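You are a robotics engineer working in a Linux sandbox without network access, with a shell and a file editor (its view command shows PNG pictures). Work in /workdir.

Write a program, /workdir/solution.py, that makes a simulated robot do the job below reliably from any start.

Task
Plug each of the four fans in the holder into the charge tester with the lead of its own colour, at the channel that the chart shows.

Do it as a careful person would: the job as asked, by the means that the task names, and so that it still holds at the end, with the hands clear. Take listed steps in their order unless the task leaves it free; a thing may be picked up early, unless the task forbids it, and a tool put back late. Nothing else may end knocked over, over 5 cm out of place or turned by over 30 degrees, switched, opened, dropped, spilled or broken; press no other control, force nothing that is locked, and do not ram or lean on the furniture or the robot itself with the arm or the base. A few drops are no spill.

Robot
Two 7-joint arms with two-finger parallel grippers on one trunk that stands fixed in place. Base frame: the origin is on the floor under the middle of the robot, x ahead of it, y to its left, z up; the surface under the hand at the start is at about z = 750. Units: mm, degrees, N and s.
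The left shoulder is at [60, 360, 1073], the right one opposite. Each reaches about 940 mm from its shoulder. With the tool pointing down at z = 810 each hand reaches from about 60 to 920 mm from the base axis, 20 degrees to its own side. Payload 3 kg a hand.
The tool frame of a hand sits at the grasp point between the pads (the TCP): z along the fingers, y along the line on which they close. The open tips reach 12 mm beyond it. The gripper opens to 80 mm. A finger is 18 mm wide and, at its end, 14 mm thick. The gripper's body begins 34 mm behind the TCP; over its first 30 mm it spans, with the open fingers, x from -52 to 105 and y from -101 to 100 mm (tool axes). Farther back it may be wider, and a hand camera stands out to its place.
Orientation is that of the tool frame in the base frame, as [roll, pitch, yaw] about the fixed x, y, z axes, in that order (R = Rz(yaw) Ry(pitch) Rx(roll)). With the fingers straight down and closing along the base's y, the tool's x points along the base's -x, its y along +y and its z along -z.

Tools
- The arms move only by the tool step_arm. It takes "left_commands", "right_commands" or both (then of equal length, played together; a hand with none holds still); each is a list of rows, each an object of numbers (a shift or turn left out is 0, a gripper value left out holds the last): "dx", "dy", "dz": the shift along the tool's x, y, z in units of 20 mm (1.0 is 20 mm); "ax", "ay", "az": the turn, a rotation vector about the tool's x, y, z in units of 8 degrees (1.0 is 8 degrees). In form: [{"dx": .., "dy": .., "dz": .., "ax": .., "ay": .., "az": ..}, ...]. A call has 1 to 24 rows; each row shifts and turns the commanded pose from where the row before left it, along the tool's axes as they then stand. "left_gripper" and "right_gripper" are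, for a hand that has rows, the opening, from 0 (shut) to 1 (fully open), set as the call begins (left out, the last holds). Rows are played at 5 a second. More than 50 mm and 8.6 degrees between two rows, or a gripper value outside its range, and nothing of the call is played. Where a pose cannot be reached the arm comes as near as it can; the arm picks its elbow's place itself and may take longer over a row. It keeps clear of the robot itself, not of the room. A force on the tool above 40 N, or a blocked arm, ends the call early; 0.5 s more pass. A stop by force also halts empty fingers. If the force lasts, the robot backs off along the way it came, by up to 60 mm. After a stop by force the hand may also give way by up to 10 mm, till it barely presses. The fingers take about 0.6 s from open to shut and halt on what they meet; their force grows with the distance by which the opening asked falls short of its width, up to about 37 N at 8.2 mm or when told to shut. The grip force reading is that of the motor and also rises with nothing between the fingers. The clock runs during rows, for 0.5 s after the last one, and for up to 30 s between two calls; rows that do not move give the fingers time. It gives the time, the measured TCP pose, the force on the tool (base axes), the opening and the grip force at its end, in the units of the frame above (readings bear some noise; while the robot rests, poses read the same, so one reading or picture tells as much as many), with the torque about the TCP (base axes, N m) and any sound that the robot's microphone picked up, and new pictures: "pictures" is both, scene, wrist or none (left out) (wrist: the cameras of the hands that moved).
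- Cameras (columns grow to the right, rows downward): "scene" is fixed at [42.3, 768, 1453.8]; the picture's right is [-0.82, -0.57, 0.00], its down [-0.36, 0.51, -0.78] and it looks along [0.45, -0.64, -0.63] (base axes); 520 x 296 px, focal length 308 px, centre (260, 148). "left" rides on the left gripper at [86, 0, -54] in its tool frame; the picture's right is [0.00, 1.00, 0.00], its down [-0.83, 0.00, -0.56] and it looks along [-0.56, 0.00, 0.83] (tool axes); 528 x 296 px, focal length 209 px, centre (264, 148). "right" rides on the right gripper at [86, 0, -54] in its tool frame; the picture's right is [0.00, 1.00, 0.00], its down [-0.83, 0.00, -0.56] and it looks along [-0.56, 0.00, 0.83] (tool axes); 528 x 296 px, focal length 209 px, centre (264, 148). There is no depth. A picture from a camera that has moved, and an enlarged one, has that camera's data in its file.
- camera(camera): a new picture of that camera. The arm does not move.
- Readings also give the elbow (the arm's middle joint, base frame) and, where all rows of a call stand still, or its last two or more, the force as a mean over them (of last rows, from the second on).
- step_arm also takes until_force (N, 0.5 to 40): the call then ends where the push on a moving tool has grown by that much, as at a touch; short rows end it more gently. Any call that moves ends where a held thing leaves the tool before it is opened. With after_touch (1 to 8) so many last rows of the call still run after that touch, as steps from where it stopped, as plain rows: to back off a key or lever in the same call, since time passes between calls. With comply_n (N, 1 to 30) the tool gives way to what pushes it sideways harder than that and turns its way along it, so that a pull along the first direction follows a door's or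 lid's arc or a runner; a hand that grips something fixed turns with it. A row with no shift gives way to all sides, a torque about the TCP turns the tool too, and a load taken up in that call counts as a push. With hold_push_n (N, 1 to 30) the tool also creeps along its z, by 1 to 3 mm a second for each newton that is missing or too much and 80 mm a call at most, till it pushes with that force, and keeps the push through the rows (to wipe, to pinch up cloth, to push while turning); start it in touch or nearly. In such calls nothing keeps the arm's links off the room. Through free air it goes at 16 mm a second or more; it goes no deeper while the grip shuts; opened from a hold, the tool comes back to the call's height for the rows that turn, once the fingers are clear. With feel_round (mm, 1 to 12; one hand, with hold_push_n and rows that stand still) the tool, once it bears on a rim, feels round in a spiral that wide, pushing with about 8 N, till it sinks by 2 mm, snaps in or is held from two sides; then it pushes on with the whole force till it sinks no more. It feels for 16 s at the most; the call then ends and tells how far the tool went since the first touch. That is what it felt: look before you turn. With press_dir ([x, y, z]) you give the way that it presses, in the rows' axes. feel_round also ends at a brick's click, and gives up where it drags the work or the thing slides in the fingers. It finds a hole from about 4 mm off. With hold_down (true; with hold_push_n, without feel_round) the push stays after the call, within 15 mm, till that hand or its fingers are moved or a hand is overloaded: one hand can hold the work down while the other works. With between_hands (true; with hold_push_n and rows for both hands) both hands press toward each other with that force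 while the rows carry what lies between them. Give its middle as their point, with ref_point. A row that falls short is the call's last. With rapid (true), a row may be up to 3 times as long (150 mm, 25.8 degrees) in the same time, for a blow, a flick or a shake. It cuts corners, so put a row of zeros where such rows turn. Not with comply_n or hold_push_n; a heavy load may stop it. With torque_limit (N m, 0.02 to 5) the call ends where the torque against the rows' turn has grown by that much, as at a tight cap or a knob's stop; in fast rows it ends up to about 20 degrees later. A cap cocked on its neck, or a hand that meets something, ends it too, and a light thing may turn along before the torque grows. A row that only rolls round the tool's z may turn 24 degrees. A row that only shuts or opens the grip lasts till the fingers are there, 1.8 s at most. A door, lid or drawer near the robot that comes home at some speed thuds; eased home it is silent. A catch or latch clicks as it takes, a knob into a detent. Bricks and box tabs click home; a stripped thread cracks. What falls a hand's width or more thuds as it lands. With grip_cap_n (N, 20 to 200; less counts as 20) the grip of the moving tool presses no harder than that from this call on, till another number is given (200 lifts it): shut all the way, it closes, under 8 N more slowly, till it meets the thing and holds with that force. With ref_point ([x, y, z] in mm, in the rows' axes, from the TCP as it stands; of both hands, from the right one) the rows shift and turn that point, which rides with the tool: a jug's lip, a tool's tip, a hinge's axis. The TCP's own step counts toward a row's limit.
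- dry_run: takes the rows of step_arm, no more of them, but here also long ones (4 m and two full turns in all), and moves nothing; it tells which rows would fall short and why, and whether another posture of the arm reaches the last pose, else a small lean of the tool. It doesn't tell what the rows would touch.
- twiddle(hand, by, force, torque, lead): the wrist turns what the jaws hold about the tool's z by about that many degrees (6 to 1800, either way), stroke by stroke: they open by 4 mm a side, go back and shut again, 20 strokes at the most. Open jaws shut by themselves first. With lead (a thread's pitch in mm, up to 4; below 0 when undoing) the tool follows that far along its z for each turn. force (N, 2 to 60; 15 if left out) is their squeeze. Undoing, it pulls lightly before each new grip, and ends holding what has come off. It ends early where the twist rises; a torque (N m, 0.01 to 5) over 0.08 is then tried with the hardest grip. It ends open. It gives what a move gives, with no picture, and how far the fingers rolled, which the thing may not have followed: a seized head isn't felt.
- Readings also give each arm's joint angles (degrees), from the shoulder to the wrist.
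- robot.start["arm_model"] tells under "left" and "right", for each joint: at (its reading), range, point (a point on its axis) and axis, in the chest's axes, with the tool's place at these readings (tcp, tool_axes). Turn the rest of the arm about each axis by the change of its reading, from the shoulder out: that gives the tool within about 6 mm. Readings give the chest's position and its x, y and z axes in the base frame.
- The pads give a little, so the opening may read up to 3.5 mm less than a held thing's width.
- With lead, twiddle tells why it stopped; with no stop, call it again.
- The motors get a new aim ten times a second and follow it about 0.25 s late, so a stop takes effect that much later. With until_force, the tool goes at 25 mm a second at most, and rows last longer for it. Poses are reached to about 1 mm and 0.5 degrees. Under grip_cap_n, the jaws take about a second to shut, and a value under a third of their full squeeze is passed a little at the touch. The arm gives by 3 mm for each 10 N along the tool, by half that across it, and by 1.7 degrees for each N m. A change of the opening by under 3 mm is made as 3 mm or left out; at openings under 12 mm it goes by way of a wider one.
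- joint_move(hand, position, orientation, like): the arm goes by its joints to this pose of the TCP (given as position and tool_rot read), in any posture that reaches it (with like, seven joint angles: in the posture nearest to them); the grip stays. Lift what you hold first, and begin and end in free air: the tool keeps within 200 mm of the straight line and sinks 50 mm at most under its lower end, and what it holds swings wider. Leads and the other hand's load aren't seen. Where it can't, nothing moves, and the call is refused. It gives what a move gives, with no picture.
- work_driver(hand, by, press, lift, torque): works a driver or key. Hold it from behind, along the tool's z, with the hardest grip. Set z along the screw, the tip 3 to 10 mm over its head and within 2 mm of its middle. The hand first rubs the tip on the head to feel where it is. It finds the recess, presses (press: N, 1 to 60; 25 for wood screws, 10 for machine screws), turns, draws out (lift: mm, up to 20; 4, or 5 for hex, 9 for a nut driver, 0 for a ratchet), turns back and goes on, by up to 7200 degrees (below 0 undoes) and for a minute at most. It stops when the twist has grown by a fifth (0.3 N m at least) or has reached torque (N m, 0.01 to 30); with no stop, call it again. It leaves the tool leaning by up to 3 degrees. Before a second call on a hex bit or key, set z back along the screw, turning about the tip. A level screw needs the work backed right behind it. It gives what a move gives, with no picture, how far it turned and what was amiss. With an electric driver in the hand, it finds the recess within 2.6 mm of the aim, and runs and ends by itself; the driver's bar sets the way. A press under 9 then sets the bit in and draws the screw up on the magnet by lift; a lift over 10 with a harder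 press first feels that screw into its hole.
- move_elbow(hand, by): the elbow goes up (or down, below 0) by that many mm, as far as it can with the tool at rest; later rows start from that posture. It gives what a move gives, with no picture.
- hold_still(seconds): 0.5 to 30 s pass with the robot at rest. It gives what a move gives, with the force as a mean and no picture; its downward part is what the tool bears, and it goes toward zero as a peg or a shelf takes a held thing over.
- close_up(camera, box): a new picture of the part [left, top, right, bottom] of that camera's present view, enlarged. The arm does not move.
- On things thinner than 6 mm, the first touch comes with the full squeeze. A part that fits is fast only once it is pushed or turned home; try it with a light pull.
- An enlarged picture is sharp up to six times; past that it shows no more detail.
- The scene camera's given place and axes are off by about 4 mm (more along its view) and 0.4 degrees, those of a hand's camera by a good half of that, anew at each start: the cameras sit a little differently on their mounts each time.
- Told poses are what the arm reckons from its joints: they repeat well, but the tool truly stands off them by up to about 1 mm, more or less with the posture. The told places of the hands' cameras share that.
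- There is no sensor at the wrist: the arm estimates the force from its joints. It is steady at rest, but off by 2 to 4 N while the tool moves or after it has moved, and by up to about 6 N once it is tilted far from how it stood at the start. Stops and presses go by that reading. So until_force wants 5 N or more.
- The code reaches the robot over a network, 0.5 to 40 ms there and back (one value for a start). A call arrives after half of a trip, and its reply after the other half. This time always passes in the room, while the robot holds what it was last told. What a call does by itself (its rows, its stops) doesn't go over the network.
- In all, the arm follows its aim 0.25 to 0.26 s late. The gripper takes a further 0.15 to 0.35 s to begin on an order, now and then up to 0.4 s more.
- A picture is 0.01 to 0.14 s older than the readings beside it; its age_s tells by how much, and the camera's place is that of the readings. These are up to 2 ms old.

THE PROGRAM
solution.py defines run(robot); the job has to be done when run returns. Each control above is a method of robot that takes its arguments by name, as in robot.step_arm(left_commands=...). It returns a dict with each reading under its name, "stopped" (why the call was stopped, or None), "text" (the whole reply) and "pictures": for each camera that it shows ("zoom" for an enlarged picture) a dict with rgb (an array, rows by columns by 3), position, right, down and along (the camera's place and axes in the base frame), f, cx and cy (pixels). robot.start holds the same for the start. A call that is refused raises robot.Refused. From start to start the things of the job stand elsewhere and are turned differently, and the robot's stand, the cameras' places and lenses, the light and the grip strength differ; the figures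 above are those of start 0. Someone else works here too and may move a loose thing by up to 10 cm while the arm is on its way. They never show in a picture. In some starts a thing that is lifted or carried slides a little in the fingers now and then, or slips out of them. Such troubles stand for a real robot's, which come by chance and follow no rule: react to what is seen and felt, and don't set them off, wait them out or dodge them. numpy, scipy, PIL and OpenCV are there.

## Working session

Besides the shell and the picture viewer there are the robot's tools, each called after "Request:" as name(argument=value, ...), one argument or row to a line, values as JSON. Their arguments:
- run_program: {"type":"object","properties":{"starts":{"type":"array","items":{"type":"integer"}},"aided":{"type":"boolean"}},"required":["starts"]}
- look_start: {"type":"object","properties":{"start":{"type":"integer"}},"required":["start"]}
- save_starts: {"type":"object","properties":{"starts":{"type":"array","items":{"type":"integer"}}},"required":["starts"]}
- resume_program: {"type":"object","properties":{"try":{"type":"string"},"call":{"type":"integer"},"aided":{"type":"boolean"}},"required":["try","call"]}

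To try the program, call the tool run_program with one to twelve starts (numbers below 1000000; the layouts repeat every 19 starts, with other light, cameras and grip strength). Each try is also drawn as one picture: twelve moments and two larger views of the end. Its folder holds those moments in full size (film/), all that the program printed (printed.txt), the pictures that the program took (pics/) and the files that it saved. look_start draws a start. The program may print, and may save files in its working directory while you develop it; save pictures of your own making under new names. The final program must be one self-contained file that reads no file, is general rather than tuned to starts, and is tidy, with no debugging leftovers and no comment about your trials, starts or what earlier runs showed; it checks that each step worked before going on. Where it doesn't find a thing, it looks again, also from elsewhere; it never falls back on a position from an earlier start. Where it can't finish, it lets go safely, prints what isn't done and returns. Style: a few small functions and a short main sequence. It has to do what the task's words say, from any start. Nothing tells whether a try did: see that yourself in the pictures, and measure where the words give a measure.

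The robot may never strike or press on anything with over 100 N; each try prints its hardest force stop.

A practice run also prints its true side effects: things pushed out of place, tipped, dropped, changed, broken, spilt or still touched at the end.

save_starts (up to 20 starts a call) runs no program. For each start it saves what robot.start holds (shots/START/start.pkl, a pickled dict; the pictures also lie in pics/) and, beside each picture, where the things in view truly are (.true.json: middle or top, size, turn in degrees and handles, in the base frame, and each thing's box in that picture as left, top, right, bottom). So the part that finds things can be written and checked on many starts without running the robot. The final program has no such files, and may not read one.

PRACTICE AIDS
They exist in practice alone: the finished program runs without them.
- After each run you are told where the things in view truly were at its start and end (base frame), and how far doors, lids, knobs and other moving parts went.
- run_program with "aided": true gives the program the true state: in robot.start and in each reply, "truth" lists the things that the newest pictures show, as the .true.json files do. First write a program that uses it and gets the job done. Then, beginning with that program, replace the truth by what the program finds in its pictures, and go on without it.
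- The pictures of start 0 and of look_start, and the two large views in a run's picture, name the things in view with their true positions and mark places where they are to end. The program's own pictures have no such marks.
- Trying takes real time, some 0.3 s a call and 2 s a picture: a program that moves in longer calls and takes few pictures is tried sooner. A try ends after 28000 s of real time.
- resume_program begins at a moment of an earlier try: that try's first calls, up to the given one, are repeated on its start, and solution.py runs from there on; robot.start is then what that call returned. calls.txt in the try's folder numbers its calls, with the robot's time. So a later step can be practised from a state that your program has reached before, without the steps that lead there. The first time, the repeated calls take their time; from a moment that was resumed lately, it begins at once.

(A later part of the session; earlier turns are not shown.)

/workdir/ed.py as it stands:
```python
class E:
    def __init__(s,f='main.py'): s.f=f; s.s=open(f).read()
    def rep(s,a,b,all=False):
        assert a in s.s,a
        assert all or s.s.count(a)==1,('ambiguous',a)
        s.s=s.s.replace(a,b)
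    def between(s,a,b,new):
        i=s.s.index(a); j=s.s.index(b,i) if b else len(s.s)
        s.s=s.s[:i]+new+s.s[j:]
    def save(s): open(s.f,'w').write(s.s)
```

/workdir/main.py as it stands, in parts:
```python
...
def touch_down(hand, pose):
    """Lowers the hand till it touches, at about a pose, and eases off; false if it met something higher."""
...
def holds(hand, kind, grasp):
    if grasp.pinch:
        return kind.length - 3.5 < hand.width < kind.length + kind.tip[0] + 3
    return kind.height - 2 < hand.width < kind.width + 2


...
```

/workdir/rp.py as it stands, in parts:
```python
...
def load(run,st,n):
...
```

Request:
run_program(
  starts=[3001,3002,3003,3004,3005,3006,3007,3008,3009,3010],
)

```text
start 3001: the program ran to its end; ended at 805 s after 416 calls; force stops 3, the hardest at 40 N; side effects: none; picture: runs/034_start3001/film.png
truly, at the start (base frame, mm): white lead middle [368.0, 3.0, 752.0]; small white plug middle [326.0, 264.0, 754.0], turned 9.0 degrees; wide white plug middle [410.0, -261.0, 754.0], turned -171.0 degrees; pink lead middle [428.0, 22.0, 753.0]; small pink plug middle [385.0, 279.0, 754.0], turned 9.0 degrees; purple lead middle [509.0, 92.0, 752.0]; small purple plug middle [526.0, 356.0, 754.0], turned -4.0 degrees; wide purple plug middle [491.0, -175.0, 754.0], turned 176.0 degrees; black lead middle [413.0, 72.0, 752.0]; small black plug middle [401.0, 332.0, 754.0], turned 3.0 degrees; wide black plug middle [418.0, -192.0, 754.0], turned -179.0 degrees; white test fan middle [648.0, 340.0, 804.0], turned -180.0 degrees; pink test fan middle [648.0, 264.0, 804.0], turned -180.0 degrees; purple test fan middle [648.0, 188.0, 804.0], turned -180.0 degrees; black test fan middle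 [648.0, 112.0, 804.0], turned -180.0 degrees; wiring chart middle [870.0, 41.0, 883.0], turned -90.0 degrees
truly, at the end (base frame, mm): white lead middle [478.0, 124.0, 778.0]; small white plug middle [551.0, 340.0, 796.0], turned -90.0 degrees; wide white plug middle [551.0, -73.0, 797.0], turned -90.0 degrees; pink lead middle [480.0, 44.0, 778.0]; small pink plug middle [552.0, 264.0, 796.0], turned -90.0 degrees; wide pink plug middle [551.0, -181.0, 796.0], turned -90.0 degrees; purple lead middle [422.0, 100.0, 765.0]; small purple plug middle [552.0, 188.0, 796.0], turned -90.0 degrees; wide purple plug middle [551.0, -19.0, 797.0], turned -90.0 degrees; black lead middle [447.0, 7.0, 770.0]; small black plug middle [552.0, 112.0, 796.0], turned -90.0 degrees; wide black plug middle [551.0, -127.0, 796.0], turned -90.0 degrees; red tape gun middle [509.0, 574.0, 779.0], turned 10.0 degrees; white test fan middle [648.0, 340.0, 804.0], turned -180.0 degrees; pink test fan middle [648.0, 264.0, 804.0], turned -180.0 degrees

start 3002: the program ran to its end; ended at 884 s after 437 calls; force stops 0; side effects: none; picture: runs/034_start3002/film.png
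truly, at the start (base frame, mm): white lead middle [447.0, 53.0, 753.0]; small white plug middle [405.0, 312.0, 754.0], turned 8.0 degrees; wide white plug middle [495.0, -208.0, 754.0], turned -170.0 degrees; pink lead middle [401.0, 237.0, 753.0]; small pink plug middle [394.0, 496.0, 754.0], turned -2.0 degrees; wide pink plug middle [391.0, -25.0, 755.0], turned 171.0 degrees; purple lead middle [449.0, 110.0, 752.0]; small purple plug middle [459.0, 374.0, 754.0], turned -2.0 degrees; wide purple plug middle [438.0, -157.0, 754.0], turned 178.0 degrees; black lead middle [381.0, 115.0, 752.0]; small black plug middle [372.0, 376.0, 754.0], turned 3.0 degrees; wide black plug middle [384.0, -150.0, 754.0], turned -178.0 degrees; purple test fan middle [598.0, 238.0, 804.0], turned -180.0 degrees; pink test fan middle [598.0, 314.0, 804.0], turned -180.0 degrees; black test fan middle [598.0, 162.0, 804.0], turned -180.0 degrees; white test fan middle [598.0, 390.0, 804.0], turned -180.0 degrees
truly, at the end (base frame, mm): white lead middle [419.0, 183.0, 769.0]; small white plug middle [501.0, 391.0, 796.0], turned -90.0 degrees; wide white plug middle [501.0, -23.0, 797.0], turned -90.0 degrees; pink lead middle [431.0, 94.0, 776.0]; small pink plug middle [502.0, 313.0, 796.0], turned -89.0 degrees; wide pink plug middle [501.0, -131.0, 797.0], turned -90.0 degrees; purple lead middle [407.0, 82.0, 769.0]; small purple plug middle [502.0, 238.0, 796.0], turned -90.0 degrees; wide purple plug middle [500.0, 31.0, 797.0], turned -90.0 degrees; black lead middle [400.0, 60.0, 769.0]; small black plug middle [502.0, 162.0, 796.0], turned -90.0 degrees; wide black plug middle [501.0, -77.0, 797.0], turned -90.0 degrees; white test fan middle [598.0, 390.0,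 804.0], turned 180.0 degrees; red tape gun middle [459.0, 624.0, 779.0], turned 10.0 degrees; pink test fan middle [598.0, 314.0, 804.0], turned -180.0 degrees; purple test fan middle [598.0, 238.0, 804.0], turned 180.0 degrees

start 3003: the program ran to its end; ended at 758 s after 383 calls; force stops 1, the hardest at 40 N; side effects: none; picture: runs/034_start3003/film.png
truly, at the start (base frame, mm): white lead middle [454.0, 154.0, 752.0]; small white plug middle [504.0, 411.0, 754.0], turned -11.0 degrees; wide white plug middle [403.0, -106.0, 754.0], turned 170.0 degrees; pink lead middle [324.0, 8.0, 754.0]; small pink plug middle [309.0, 271.0, 754.0], turned 3.0 degrees; wide pink plug middle [336.0, -258.0, 754.0], turned 178.0 degrees; purple lead middle [452.0, 55.0, 753.0]; small purple plug middle [484.0, 313.0, 754.0], turned -5.0 degrees; wide purple plug middle [421.0, -208.0, 754.0], turned 173.0 degrees; black lead middle [328.0, 11.0, 752.0]; small black plug middle [350.0, 274.0, 754.0], turned -6.0 degrees; wide black plug middle [300.0, -254.0, 754.0], turned 175.0 degrees; white test fan middle [598.0, 340.0, 804.0], turned -180.0 degrees; pink test fan middle [598.0, 264.0, 804.0], turned -180.0 degrees; purple test fan middle [598.0, 188.0, 804.0], turned -180.0 degrees; black test fan middle [598.0, 112.0, 804.0], turned -180.0 degrees
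truly, at the end (base frame, mm): white lead middle [420.0, 135.0, 770.0]; small white plug middle [502.0, 340.0, 796.0], turned -90.0 degrees; wide white plug middle [501.0, -73.0, 797.0], turned -90.0 degrees; pink lead middle [431.0, 41.0, 782.0]; small pink plug middle [502.0, 263.0, 796.0], turned -89.0 degrees; wide pink plug middle [501.0, -181.0, 797.0], turned -90.0 degrees; purple lead middle [390.0, 87.0, 764.0]; small purple plug middle [502.0, 187.0, 796.0], turned -90.0 degrees; wide purple plug middle [501.0, -19.0, 797.0], turned -90.0 degrees; black lead middle [406.0, -34.0, 772.0]; small black plug middle [502.0, 111.0, 796.0], turned -90.0 degrees; wide black plug middle [501.0, -127.0, 797.0], turned -90.0 degrees; red tape gun middle [459.0, 574.0, 779.0], turned 10.0 degrees; white test fan middle [598.0, 340.0, 804.0], turned 180.0 degrees; pink test fan middle [598.0, 264.0, 804.0], turned -180.0 degrees; purple test fan middle [598.0, 188.0, 804.0], turned -180.0 degrees

start 3004: the program ran to its end; ended at 858 s after 437 calls; force stops 1, the hardest at 40 N; side effects: none; picture: runs/034_start3004/film.png
truly, at the start (base frame, mm): white lead middle [511.0, 38.0, 752.0]; small white plug middle [508.0, 302.0, 754.0], turned 1.0 degrees; wide white plug middle [513.0, -230.0, 754.0], turned -179.0 degrees; pink lead middle [452.0, 118.0, 752.0]; small pink plug middle [500.0, 378.0, 754.0], turned -10.0 degrees; wide pink plug middle [403.0, -145.0, 754.0], turned 170.0 degrees; purple lead middle [558.0, 102.0, 752.0]; small purple plug middle [563.0, 366.0, 754.0], turned -1.0 degrees; wide purple plug middle [551.0, -165.0, 754.0], turned 179.0 degrees; black lead middle [451.0, 90.0, 753.0]; small black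 plug middle [429.0, 350.0, 754.0], turned 5.0 degrees; wide black plug middle [481.0, -174.0, 754.0], turned -174.0 degrees; pink test fan middle [698.0, 264.0, 804.0], turned -180.0 degrees; purple test fan middle [698.0, 188.0, 804.0], turned -180.0 degrees; white test fan middle [698.0, 340.0, 804.0], turned -180.0 degrees; black test fan middle [698.0, 112.0, 804.0], turned -180.0 degrees
truly, at the end (base frame, mm): white lead middle [528.0, 134.0, 770.0]; small white plug middle [602.0, 341.0, 796.0], turned -90.0 degrees; wide white plug middle [601.0, -73.0, 797.0], turned -90.0 degrees; pink lead middle [536.0, 43.0, 776.0]; small pink plug middle [602.0, 264.0, 796.0], turned -89.0 degrees; wide pink plug middle [601.0, -181.0, 797.0], turned -90.0 degrees; purple lead middle [471.0, 88.0, 768.0]; small purple plug middle [602.0, 188.0, 796.0], turned -90.0 degrees; wide purple plug middle [601.0, -19.0, 797.0], turned -90.0 degrees; black lead middle [506.0, -31.0, 772.0]; small black plug middle [602.0, 112.0, 796.0], turned -90.0 degrees; wide black plug middle [601.0, -127.0, 797.0], turned -90.0 degrees; red tape gun middle [559.0, 574.0, 779.0], turned 10.0 degrees; white test fan middle [698.0, 340.0, 804.0], turned 180.0 degrees; pink test fan middle [698.0, 264.0, 804.0], turned -180.0 degrees

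start 3005: the program ran to its end; ended at 787 s after 413 calls; force stops 2, the hardest at 40 N; side effects: none; picture: runs/034_start3005/film.png
truly, at the start (base frame, mm): white lead middle [423.0, 52.0, 752.0]; small white plug middle [431.0, 311.0, 754.0], turned 12.0 degrees; wide white plug middle [384.0, -213.0, 754.0], turned 171.0 degrees; pink lead middle [479.0, 185.0, 752.0]; wide pink plug middle [523.0, -75.0, 754.0], turned -166.0 degrees; purple lead middle [472.0, 131.0, 754.0]; small purple plug middle [470.0, 390.0, 754.0], turned -3.0 degrees; wide purple plug middle [499.0, -130.0, 754.0], turned -168.0 degrees; black lead middle [377.0, 130.0, 752.0]; wide black plug middle [348.0, -136.0, 754.0], turned 174.0 degrees; white test fan middle [648.0, 390.0, 804.0], turned -180.0 degrees; pink test fan middle [648.0, 314.0, 804.0], turned -180.0 degrees; purple test fan middle [648.0, 238.0, 804.0], turned -180.0 degrees; red tape gun middle [509.0, 624.0, 779.0], turned 10.0 degrees; black test fan middle [648.0, 162.0, 804.0], turned -180.0 degrees; wiring chart middle [869.0, 110.0, 883.0], turned -90.0 degrees
truly, at the end (base frame, mm): white lead middle [477.0, 186.0, 768.0]; small white plug middle [552.0, 390.0, 796.0], turned -90.0 degrees; wide white plug middle [551.0, -23.0, 797.0], turned -90.0 degrees; pink lead middle [486.0, 94.0, 774.0]; small pink plug middle [552.0, 313.0, 796.0], turned -90.0 degrees; wide pink plug middle [551.0, -131.0, 797.0], turned -90.0 degrees; purple lead middle [420.0, 138.0, 769.0]; small purple plug middle [552.0, 238.0, 796.0], turned -90.0 degrees; wide purple plug middle [550.0, 31.0, 797.0], turned -90.0 degrees; black lead middle [422.0, 42.0, 769.0]; small black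 plug middle [552.0, 161.0, 796.0], turned -90.0 degrees; wide black plug middle [551.0, -77.0, 797.0], turned -90.0 degrees; red tape gun middle [509.0, 624.0, 779.0], turned 10.0 degrees; white test fan middle [648.0, 390.0, 804.0], turned -180.0 degrees; pink test fan middle [648.0, 314.0, 804.0], turned -180.0 degrees; purple test fan middle [648.0, 238.0, 804.0], turned 180.0 degrees

start 3006: the program ran to its end; ended at 850 s after 461 calls; force stops 1, the hardest at 40 N; side effects: none; picture: runs/034_start3006/film.png
truly, at the start (base frame, mm): white lead middle [464.0, 54.0, 752.0]; wide white plug middle [509.0, -206.0, 754.0], turned -170.0 degrees; pink lead middle [270.0, 121.0, 752.0]; wide pink plug middle [264.0, -144.0, 754.0], turned 178.0 degrees; purple lead middle [444.0, 127.0, 753.0]; wide purple plug middle [455.0, -135.0, 754.0], turned -177.0 degrees; black lead middle [274.0, 52.0, 753.0]; wide black plug middle [293.0, -207.0, 754.0], turned -178.0 degrees; white test fan middle [598.0, 390.0, 804.0], turned -180.0 degrees; pink test fan middle [598.0, 314.0, 804.0], turned -180.0 degrees; purple test fan middle [598.0, 238.0, 804.0], turned -180.0 degrees; black test fan middle [598.0, 162.0, 804.0], turned -180.0 degrees; wiring chart middle [819.0, 110.0, 883.0], turned -90.0 degrees; red tape gun middle [459.0, 624.0, 779.0], turned 10.0 degrees
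truly, at the end (base frame, mm): white lead middle [416.0, 184.0, 777.0]; small white plug middle [502.0, 390.0, 796.0], turned -90.0 degrees; wide white plug middle [501.0, -23.0, 797.0], turned -90.0 degrees; pink lead middle [433.0, 93.0, 788.0]; small pink plug middle [502.0, 314.0, 796.0], turned -90.0 degrees; wide pink plug middle [501.0, -131.0, 797.0], turned -90.0 degrees; purple lead middle [404.0, 133.0, 769.0]; small purple plug middle [502.0, 238.0, 797.0], turned -90.0 degrees; wide purple plug middle [501.0, 31.0, 797.0], turned -90.0 degrees; black lead middle [373.0, 52.0, 768.0]; small black plug middle [502.0, 162.0, 796.0], turned -90.0 degrees; wide black plug middle [501.0, -77.0, 797.0], turned -90.0 degrees; white test fan middle [598.0, 390.0, 804.0], turned -180.0 degrees; red tape gun middle [459.0, 624.0, 779.0], turned 10.0 degrees; pink test fan middle [598.0, 314.0, 804.0], turned -180.0 degrees; purple test fan middle [598.0, 238.0, 804.0], turned -180.0 degrees

start 3007: the program ran to its end; ended at 822 s after 439 calls; force stops 0; side effects: none; picture: runs/034_start3007/film.png
truly, at the start (base frame, mm): white lead middle [423.0, 10.0, 752.0]; wide white plug middle [422.0, -257.0, 754.0], turned 180.0 degrees; pink lead middle [320.0, 83.0, 752.0]; wide pink plug middle [300.0, -184.0, 754.0], turned 176.0 degrees; purple lead middle [474.0, 16.0, 752.0]; small purple plug middle [472.0, 280.0, 754.0], turned 0.0 degrees; wide purple plug middle [475.0, -252.0, 754.0], turned -180.0 degrees; black lead middle [380.0, 97.0, 752.0]; wide black plug middle [350.0, -169.0, 754.0], turned 174.0 degrees; pink test fan middle [598.0, 214.0, 804.0], turned -180.0 degrees; white test fan middle [598.0, 290.0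, 804.0], turned -180.0 degrees; purple test fan middle [598.0, 138.0, 804.0], turned -180.0 degrees; black test fan middle [598.0, 62.0, 804.0], turned -180.0 degrees; wiring chart middle [819.0, 10.0, 883.0], turned -90.0 degrees
truly, at the end (base frame, mm): white lead middle [421.0, 84.0, 768.0]; small white plug middle [502.0, 290.0, 796.0], turned -90.0 degrees; wide white plug middle [501.0, -123.0, 797.0], turned -90.0 degrees; pink lead middle [431.0, -7.0, 788.0]; small pink plug middle [502.0, 213.0, 796.0], turned -90.0 degrees; wide pink plug middle [500.0, -231.0, 797.0], turned -90.0 degrees; purple lead middle [371.0, 24.0, 768.0]; small purple plug middle [502.0, 138.0, 796.0], turned -90.0 degrees; wide purple plug middle [500.0, -69.0, 797.0], turned -90.0 degrees; black lead middle [387.0, -29.0, 770.0]; small black plug middle [502.0, 62.0, 796.0], turned -90.0 degrees; wide black plug middle [501.0, -177.0, 797.0], turned -90.0 degrees; red tape gun middle [459.0, 524.0, 779.0], turned 10.0 degrees; white test fan middle [598.0, 290.0, 804.0], turned 180.0 degrees; shipping label middle [680.0, 670.0, 825.0], turned -90.0 degrees; pink test fan middle [598.0, 214.0, 804.0], turned -180.0 degrees
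truly, parts that move: brown carton right top flap turns from 90 (shut) to 0 (open) degrees: -0 at the start, -0 to -0 on the way, -0 at the end

start 3008: the program ran to its end; ended at 964 s after 503 calls; force stops 1, the hardest at 40 N; side effects: none; picture: runs/034_start3008/film.png
truly, at the start (base frame, mm): white lead middle [455.0, 8.0, 752.0]; small white plug middle [484.0, 262.0, 754.0], turned 9.0 degrees; wide white plug middle [404.0, -251.0, 754.0], turned 172.0 degrees; pink lead middle [290.0, 76.0, 752.0]; wide pink plug middle [291.0, -192.0, 754.0], turned -180.0 degrees; purple lead middle [450.0, 106.0, 753.0]; wide purple plug middle [454.0, -157.0, 754.0], turned -175.0 degrees; black lead middle [372.0, 111.0, 752.0]; wide black plug middle [373.0, -156.0, 754.0], turned -180.0 degrees; white test fan middle [598.0, 340.0, 804.0], turned -180.0 degrees; pink test fan middle [598.0, 264.0, 804.0], turned -180.0 degrees; purple test fan middle [598.0, 188.0, 804.0], turned -180.0 degrees; black test fan middle [598.0, 112.0, 804.0], turned -180.0 degrees; wiring chart middle [811.0, -47.0, 883.0], turned -91.0 degrees; red tape gun middle [459.0, 574.0, 779.0], turned 10.0 degrees
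truly, at the end (base frame, mm): white lead middle [427.0, 128.0, 769.0]; small white plug middle [502.0, 340.0, 796.0], turned -90.0 degrees; wide white plug middle [501.0, -73.0, 797.0], turned -90.0 degrees; pink lead middle [434.0, 43.0, 788.0]; small pink plug middle [502.0, 263.0, 796.0], turned -89.0 degrees; wide pink plug middle [501.0, -181.0, 797.0], turned -90.0 degrees; purple lead middle [396.0, 131.0, 768.0]; small purple plug middle [502.0, 188.0, 796.0], turned -90.0 degrees; wide purple plug middle [500.0, -19.0, 796.0], turned -90.0 degrees; black lead middle [373.0, 0.0, 768.0]; small black plug middle [502.0, 111.0, 796.0], turned -90.0 degrees; wide black plug middle [500.0, -127.0, 797.0], turned -90.0 degrees; red tape gun middle [459.0, 574.0, 779.0], turned 10.0 degrees; white test fan middle [598.0, 340.0, 804.0], turned -180.0 degrees; pink test fan middle [598.0, 264.0, 804.0], turned -180.0 degrees; shipping label middle [680.0, 720.0, 825.0], turned -90.0 degrees

start 3009: the program ran to its end; ended at 992 s after 519 calls; force stops 0; side effects: none; picture: runs/034_start3009/film.png
truly, at the start (base frame, mm): white lead middle [444.0, 71.0, 752.0]; small white plug middle [431.0, 332.0, 754.0], turned 2.0 degrees; wide white plug middle [456.0, -192.0, 754.0], turned -177.0 degrees; pink lead middle [325.0, 60.0, 752.0]; small pink plug middle [276.0, 319.0, 754.0], turned 11.0 degrees; purple lead middle [436.0, 132.0, 753.0]; small purple plug middle [458.0, 393.0, 754.0], turned -2.0 degrees; wide purple plug middle [434.0, -131.0, 754.0], turned -170.0 degrees; black lead middle [360.0, 167.0, 752.0]; small black plug middle [368.0, 429.0, 754.0], turned -2.0 degrees; wide black plug middle [373.0, -97.0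, 754.0], turned -168.0 degrees; pink test fan middle [598.0, 314.0, 804.0], turned -180.0 degrees; purple test fan middle [598.0, 238.0, 804.0], turned -180.0 degrees; white test fan middle [598.0, 390.0, 804.0], turned -180.0 degrees; black test fan middle [598.0, 162.0, 804.0], turned -180.0 degrees; wiring chart middle [811.0, 104.0, 883.0], turned -91.0 degrees
truly, at the end (base frame, mm): white lead middle [425.0, 182.0, 779.0]; small white plug middle [502.0, 390.0, 796.0], turned -90.0 degrees; wide white plug middle [501.0, -23.0, 797.0], turned -90.0 degrees; pink lead middle [432.0, 93.0, 789.0]; small pink plug middle [502.0, 313.0, 796.0], turned -90.0 degrees; wide pink plug middle [500.0, -131.0, 797.0], turned -90.0 degrees; purple lead middle [383.0, 166.0, 767.0]; small purple plug middle [502.0, 238.0, 796.0], turned -90.0 degrees; wide purple plug middle [501.0, 31.0, 797.0], turned -90.0 degrees; black lead middle [380.0, 67.0, 768.0]; small black plug middle [502.0, 162.0, 796.0], turned -90.0 degrees; wide black plug middle [500.0, -77.0, 797.0], turned -90.0 degrees; white test fan middle [598.0, 390.0, 804.0], turned -180.0 degrees; red tape gun middle [459.0, 624.0, 779.0], turned 10.0 degrees; pink test fan middle [598.0, 314.0, 804.0], turned -180.0 degrees; purple test fan middle [598.0, 238.0, 804.0], turned 180.0 degrees

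start 3010: the program ran to its end; ended at 935 s after 468 calls; force stops 3, the hardest at 40 N; side effects: none; picture: runs/034_start3010/film.png
truly, at the start (base frame, mm): white lead middle [410.0, 25.0, 753.0]; small white plug middle [393.0, 283.0, 754.0], turned 8.0 degrees; wide white plug middle [412.0, -237.0, 754.0], turned -175.0 degrees; pink lead middle [413.0, 152.0, 752.0]; small pink plug middle [390.0, 411.0, 754.0], turned 10.0 degrees; wide pink plug middle [431.0, -111.0, 754.0], turned -178.0 degrees; purple lead middle [467.0, 20.0, 752.0]; small purple plug middle [447.0, 283.0, 754.0], turned 4.0 degrees; wide purple plug middle [486.0, -247.0, 754.0], turned -176.0 degrees; black lead middle [321.0, 90.0, 752.0]; small black plug middle [277.0, 350.0, 754.0], turned 10.0 degrees; wide black plug middle [366.0, -174.0, 754.0], turned -170.0 degrees; pink test fan middle [598.0, 264.0, 804.0], turned -180.0 degrees; white test fan middle [598.0, 340.0, 804.0], turned -180.0 degrees; purple test fan middle [598.0, 188.0, 804.0], turned -180.0 degrees; black test fan middle [598.0, 112.0, 804.0], turned -180.0 degrees
truly, at the end (base frame, mm): white lead middle [425.0, 130.0, 772.0]; small white plug middle [502.0, 340.0, 796.0], turned -90.0 degrees; wide white plug middle [501.0, -73.0, 797.0], turned -90.0 degrees; pink lead middle [434.0, 47.0, 782.0]; small pink plug middle [502.0, 264.0, 796.0], turned -89.0 degrees; wide pink plug middle [501.0, -181.0, 797.0], turned -90.0 degrees; purple lead middle [449.0, 70.0, 771.0]; small purple plug middle [502.0, 188.0, 797.0], turned -90.0 degrees; wide purple plug middle [500.0, -19.0, 797.0], turned -90.0 degrees; black lead middle [372.0, -2.0, 768.0]; small black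 plug middle [502.0, 112.0, 796.0], turned -90.0 degrees; wide black plug middle [501.0, -127.0, 797.0], turned -90.0 degrees; red tape gun middle [459.0, 574.0, 779.0], turned 10.0 degrees; white test fan middle [598.0, 340.0, 804.0], turned -180.0 degrees; pink test fan middle [598.0, 264.0, 804.0], turned -180.0 degrees; purple test fan middle [598.0, 188.0, 804.0], turned -180.0 degrees
```

```bash
cd /workdir; ls runs/034_start3001 runs/034_start3001/film; cat runs/034_*/printed.txt | head; head -c 1500 runs/034_start3001/calls.txt; echo; for d in runs/034_*; do echo $d $(grep -c "left the tool" $d/calls.txt) $(grep -c snap $d/calls.txt) $(grep -c -E "pop|thud" $d/calls.txt); done
```

```text
runs/034_start3001:
calls.txt
film
film.png
pics
printed.txt
solution.py

runs/034_start3001/film:
00_0s.png
01_37s.png
02_65s.png
03_102s.png
04_137s.png
05_200s.png
06_249s.png
07_344s.png
08_427s.png
09_589s.png
10_692s.png
11_805s.png
1 2.8 s step_arm
2 2.9 s close_up
3 6.3 s step_arm
4 6.3 s close_up
5 8.8 s joint_move
6 10.7 s step_arm
7 10.7 s camera
8 14.3 s joint_move
9 14.3 s close_up
10 16.2 s step_arm
11 17.3 s step_arm
12 17.3 s close_up
13 18.7 s step_arm
14 19.8 s step_arm
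15 19.8 s close_up
16 21.2 s step_arm
17 22.3 s step_arm
18 22.4 s close_up
19 23.7 s step_arm
20 24.9 s step_arm
21 24.9 s close_up
22 27.3 s step_arm
23 27.3 s close_up
24 31.2 s joint_move
25 33.7 s step_arm
26 33.7 s camera
27 37.5 s joint_move
28 37.5 s close_up
29 39.7 s step_arm
30 40.8 s step_arm
31 40.8 s close_up
32 42.2 s step_arm
33 43.3 s step_arm
34 43.4 s close_up
35 44.7 s step_arm
36 45.9 s step_arm
37 45.9 s close_up
38 47.2 s step_arm
39 48.4 s step_arm
40 48.4 s close_up
41 49.6 s step_arm
42 51.4 s joint_move
43 53.3 s step_arm
44 53.4 s camera
45 53.4 s close_up
46 64.9 s dry_run
47 67.1 s step_arm
48 67.1 s close_up
49 69.6 s step_arm
50 71.5 s step_arm
51 72.7 s step_arm
52 76.2 s step_arm
53 77.3 s step_arm
54 79.7 s step_arm
55 81.3 s step_arm
56 83.4 s step_arm
57 84.6 s step_arm
58 86.7 s step_arm
59 87.8 s step_arm
60 91.1 s step_arm
61 92.2 s step_arm
62 94.4 s step_arm
63 96.7 s step_arm
64 99.3 s joint_move
65 100.9 s step_arm
66 102.1 s step_arm
67 102.1 s camera
68 102.1 s close_up
69 114.3 s dry_run
70 117.9 s step_arm
71 117.9 s close_up
72 120.8 s step_arm
73 123.1 s step_arm
74 125.6 s step_arm
75 128.2 s step_arm
76 129.5 s step_arm
77 131.6 s step_arm
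78 134.5 s step_arm
79 136.7 s step_
runs/034_start3001 0 0 0
runs/034_start3002 0 0 0
runs/034_start3003 0 0 0
runs/034_start3004 0 0 0
runs/034_start3005 0 0 0
runs/034_start3006 0 0 0
runs/034_start3007 0 0 0
runs/034_start3008 0 0 0
runs/034_start3009 0 0 0
runs/034_start3010 0 0 0
```

View /workdir/runs/034_start3001/film.png

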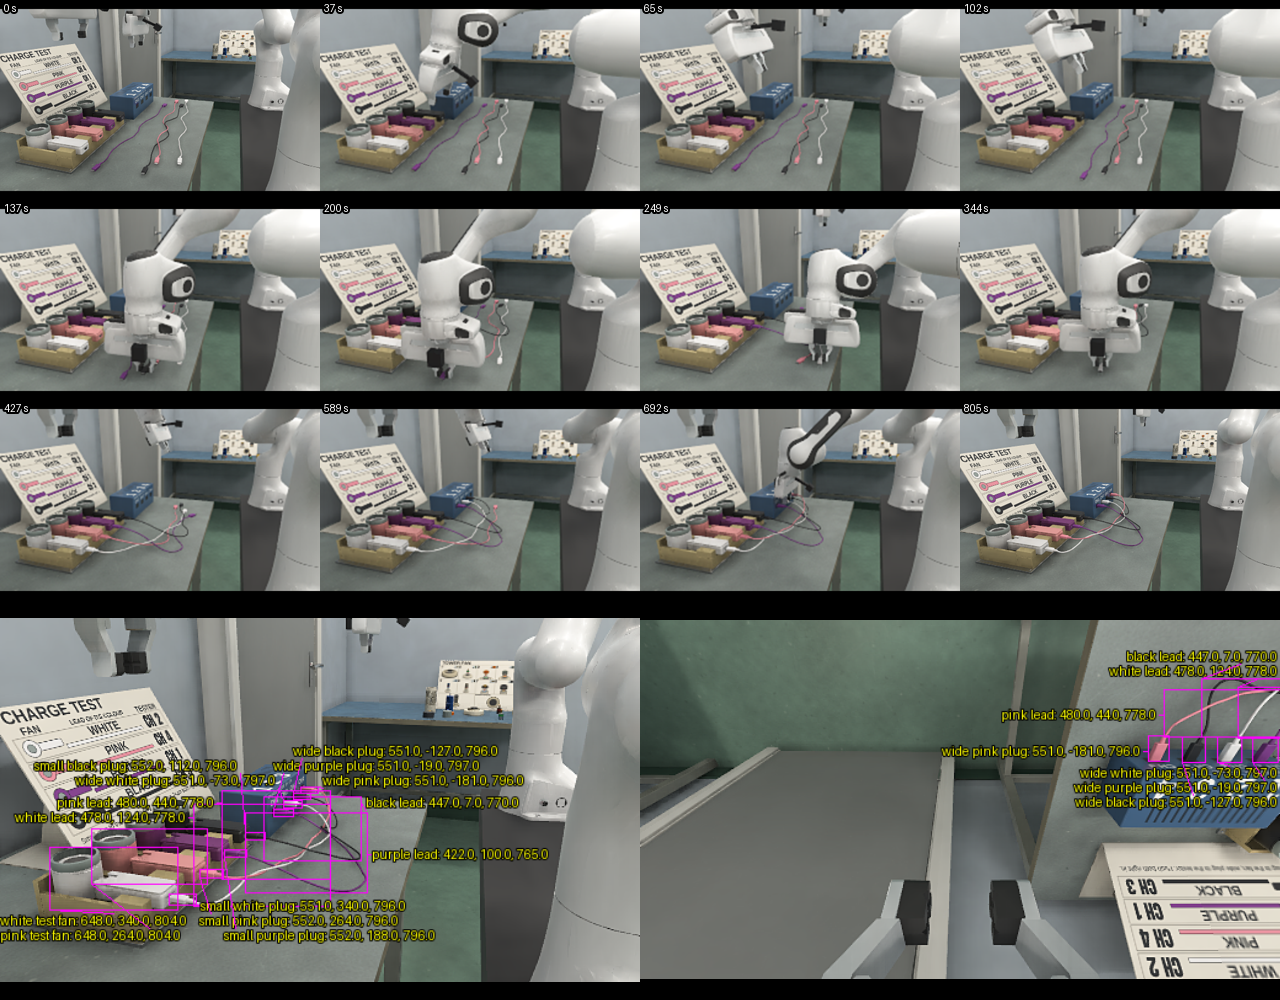

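```bash
cd /workdir; python3 - <<'EOF'
import pickle,glob,numpy as np
for d in sorted(glob.glob('runs/033_*')+glob.glob('runs/029_*')):
    try: P=pickle.load(open(d+'/P.pkl','rb'))
    except Exception as e: print(d,e); continue
    T=list(P.values())[-1]['truth'];o=[]
    for c in ('white','pink','purple','black'):
        p,f=T.get(f'small {c} plug'),T.get(f'{c} test fan')
        o.append(f"{c[:2]} {p['centre'][0]:.1f} fan {f['centre'][0]:.1f} gap {f['centre'][0]-p['centre'][0]:.1f}")
    print(d[5:],' | '.join(o))
EOF
grep -A9 "> press_home (left, small white" runs/033_start228/log.txt | cut -c1-220
```

```text
029_start30 wh 600.0 fan 697.0 gap 97.0 | pi 600.0 fan 697.0 gap 97.0 | pu 602.0 fan 698.0 gap 96.0 | bl 602.0 fan 698.0 gap 96.0
029_start31 wh 501.0 fan 598.0 gap 97.0 | pi 499.0 fan 597.0 gap 98.0 | pu 501.0 fan 598.0 gap 97.0 | bl 502.0 fan 598.0 gap 96.0
029_start32 wh 551.0 fan 648.0 gap 97.0 | pi 550.0 fan 647.0 gap 97.0 | pu 549.0 fan 647.0 gap 98.0 | bl 549.0 fan 647.0 gap 98.0
029_start34 wh 500.0 fan 597.0 gap 97.0 | pi 502.0 fan 598.0 gap 96.0 | pu 502.0 fan 598.0 gap 96.0 | bl 502.0 fan 598.0 gap 96.0
029_start35 wh 502.0 fan 598.0 gap 96.0 | pi 502.0 fan 598.0 gap 96.0 | pu 502.0 fan 598.0 gap 96.0 | bl 502.0 fan 598.0 gap 96.0
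029_start36 wh 501.0 fan 598.0 gap 97.0 | pi 500.0 fan 597.0 gap 97.0 | pu 500.0 fan 597.0 gap 97.0 | bl 502.0 fan 598.0 gap 96.0
029_start37 wh 550.0 fan 647.0 gap 97.0 | pi 552.0 fan 648.0 gap 96.0 | pu 550.0 fan 647.0 gap 97.0 | bl 552.0 fan 648.0 gap 96.0
029_start39 wh 500.0 fan 597.0 gap 97.0 | pi 500.0 fan 597.0 gap 97.0 | pu 499.0 fan 597.0 gap 98.0 | bl 502.0 fan 598.0 gap 96.0
029_start48 wh 501.0 fan 598.0 gap 97.0 | pi 499.0 fan 597.0 gap 98.0 | pu 502.0 fan 598.0 gap 96.0 | bl 502.0 fan 598.0 gap 96.0
033_start215 wh 500.0 fan 597.0 gap 97.0 | pi 502.0 fan 598.0 gap 96.0 | pu 502.0 fan 598.0 gap 96.0 | bl 502.0 fan 598.0 gap 96.0
033_start226 wh 501.0 fan 598.0 gap 97.0 | pi 501.0 fan 598.0 gap 97.0 | pu 502.0 fan 598.0 gap 96.0 | bl 502.0 fan 598.0 gap 96.0
033_start228 wh 502.0 fan 598.0 gap 96.0 | pi 502.0 fan 598.0 gap 96.0 | pu 500.0 fan 597.0 gap 97.0 | bl 500.0 fan 597.0 gap 97.0
033_start230 wh 602.0 fan 698.0 gap 96.0 | pi 601.0 fan 698.0 gap 97.0 | pu 602.0 fan 698.0 gap 96.0 | bl 602.0 fan 698.0 gap 96.0
033_start46 wh 500.0 fan 597.0 gap 97.0 | pi 500.0 fan 597.0 gap 97.0 | pu 502.0 fan 598.0 gap 96.0 | bl 502.0 fan 598.0 gap 96.0
033_start6 wh 502.0 fan 598.0 gap 96.0 | pi 499.0 fan 597.0 gap 98.0 | pu 502.0 fan 598.0 gap 96.0 | bl 500.0 fan 597.0 gap 97.0
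[459 t=915] > press_home (left, small white) 
[460 t=916]    . s l 5 [482.2 392.  851.5] [-180.    0. -180.] w 20.0 F [-1.   0.7  0.8] q [-96 -46 100 146  68  50 -50] {'left_gripper': 0.24375}  
[461 t=917]    . s l 3 [491.6 391.2 826.8] [ 180.    0. -180.] w 20.0 F [-0.3  1.8  0.4] q [-101  -47  106  144   72   48  -51]   
[462 t=919]    . s l 8 [491.2 391.7 807.2] [ 180.    0. -180.] w 20.0 F [-0.9  0.9  2.2] q [-104  -48  110  143   75   47  -53] {'until_force': 6}  
[463 t=922]    . s l 7 [491.2 391.7 807.2] [180.   0. 180.] w 11.0 F [-1.3  1.   1.3] q [-104  -48  110  143   75   46  -54] {'left_gripper': 0.0}  
[464 t=924]    . s l 8 [493.4 392.7 806.1] [180.  -1. 180.] w 11.0 F [-23.7  -0.9   6.2] q [-105  -49  111  142   74   48  -53] {'hold_push_n': 24}  
[465 t=927]    . s l 7 [494.1 392.4 806.3] [-180.   -1.  180.] w 20.0 F [-1.6  0.7  1.1] q [-105  -49  111  142   74   48  -53] {'left_gripper': 0.24375}  
[466 t=928]    . s l 6 [488.4 391.6 851.2] [180.   0. 180.] w 20.0 F [-1.1  0.9  1.4] q [-97 -46 101 145  67  50 -50]   
[466 t=928] < press_home True
[466 t=928] > press_home (left, small pink) 
```

```bash
cd /workdir; python3 - <<'EOF'
from ed import E
e=E()
e.rep("""            if self.reply['stopped']:
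                return False
        return True
""","""            if self.reply['stopped']:
                if 'left the tool' in self.reply['stopped']:
                    print(f'A plug slipped out of the {self.side} hand.')
                return False
        return True
""")
e.rep("""step=15)
    touch_down(hand, pose)
    if holds(""","""step=15)
    if not hand.empty():
        touch_down(hand, pose)
    if holds(""")
e.rep("    if not end.plugged and hand.width > 0.5:\n","    if not end.plugged and not hand.empty():\n")
e.rep("""        return self.width

    def reaches""","""        return self.width

    def empty(self):
        """Whether the shut fingers hold nothing, not even a cable."""
        return self.width < 0.5

    def reaches""")
e.save()
EOF
diff main.py main_v9.py; cp main.py solution.py; cp main.py main_v10.py; python3 -c "import solution"; awk 'length > 120' main.py
```

```text
  File "<stdin>", line 21
    def reaches""","""        return self.width
                   ^^^^^^^^^^^^^^^^^^^^^^^^^^^^
SyntaxError: invalid syntax. Perhaps you forgot a comma?
```

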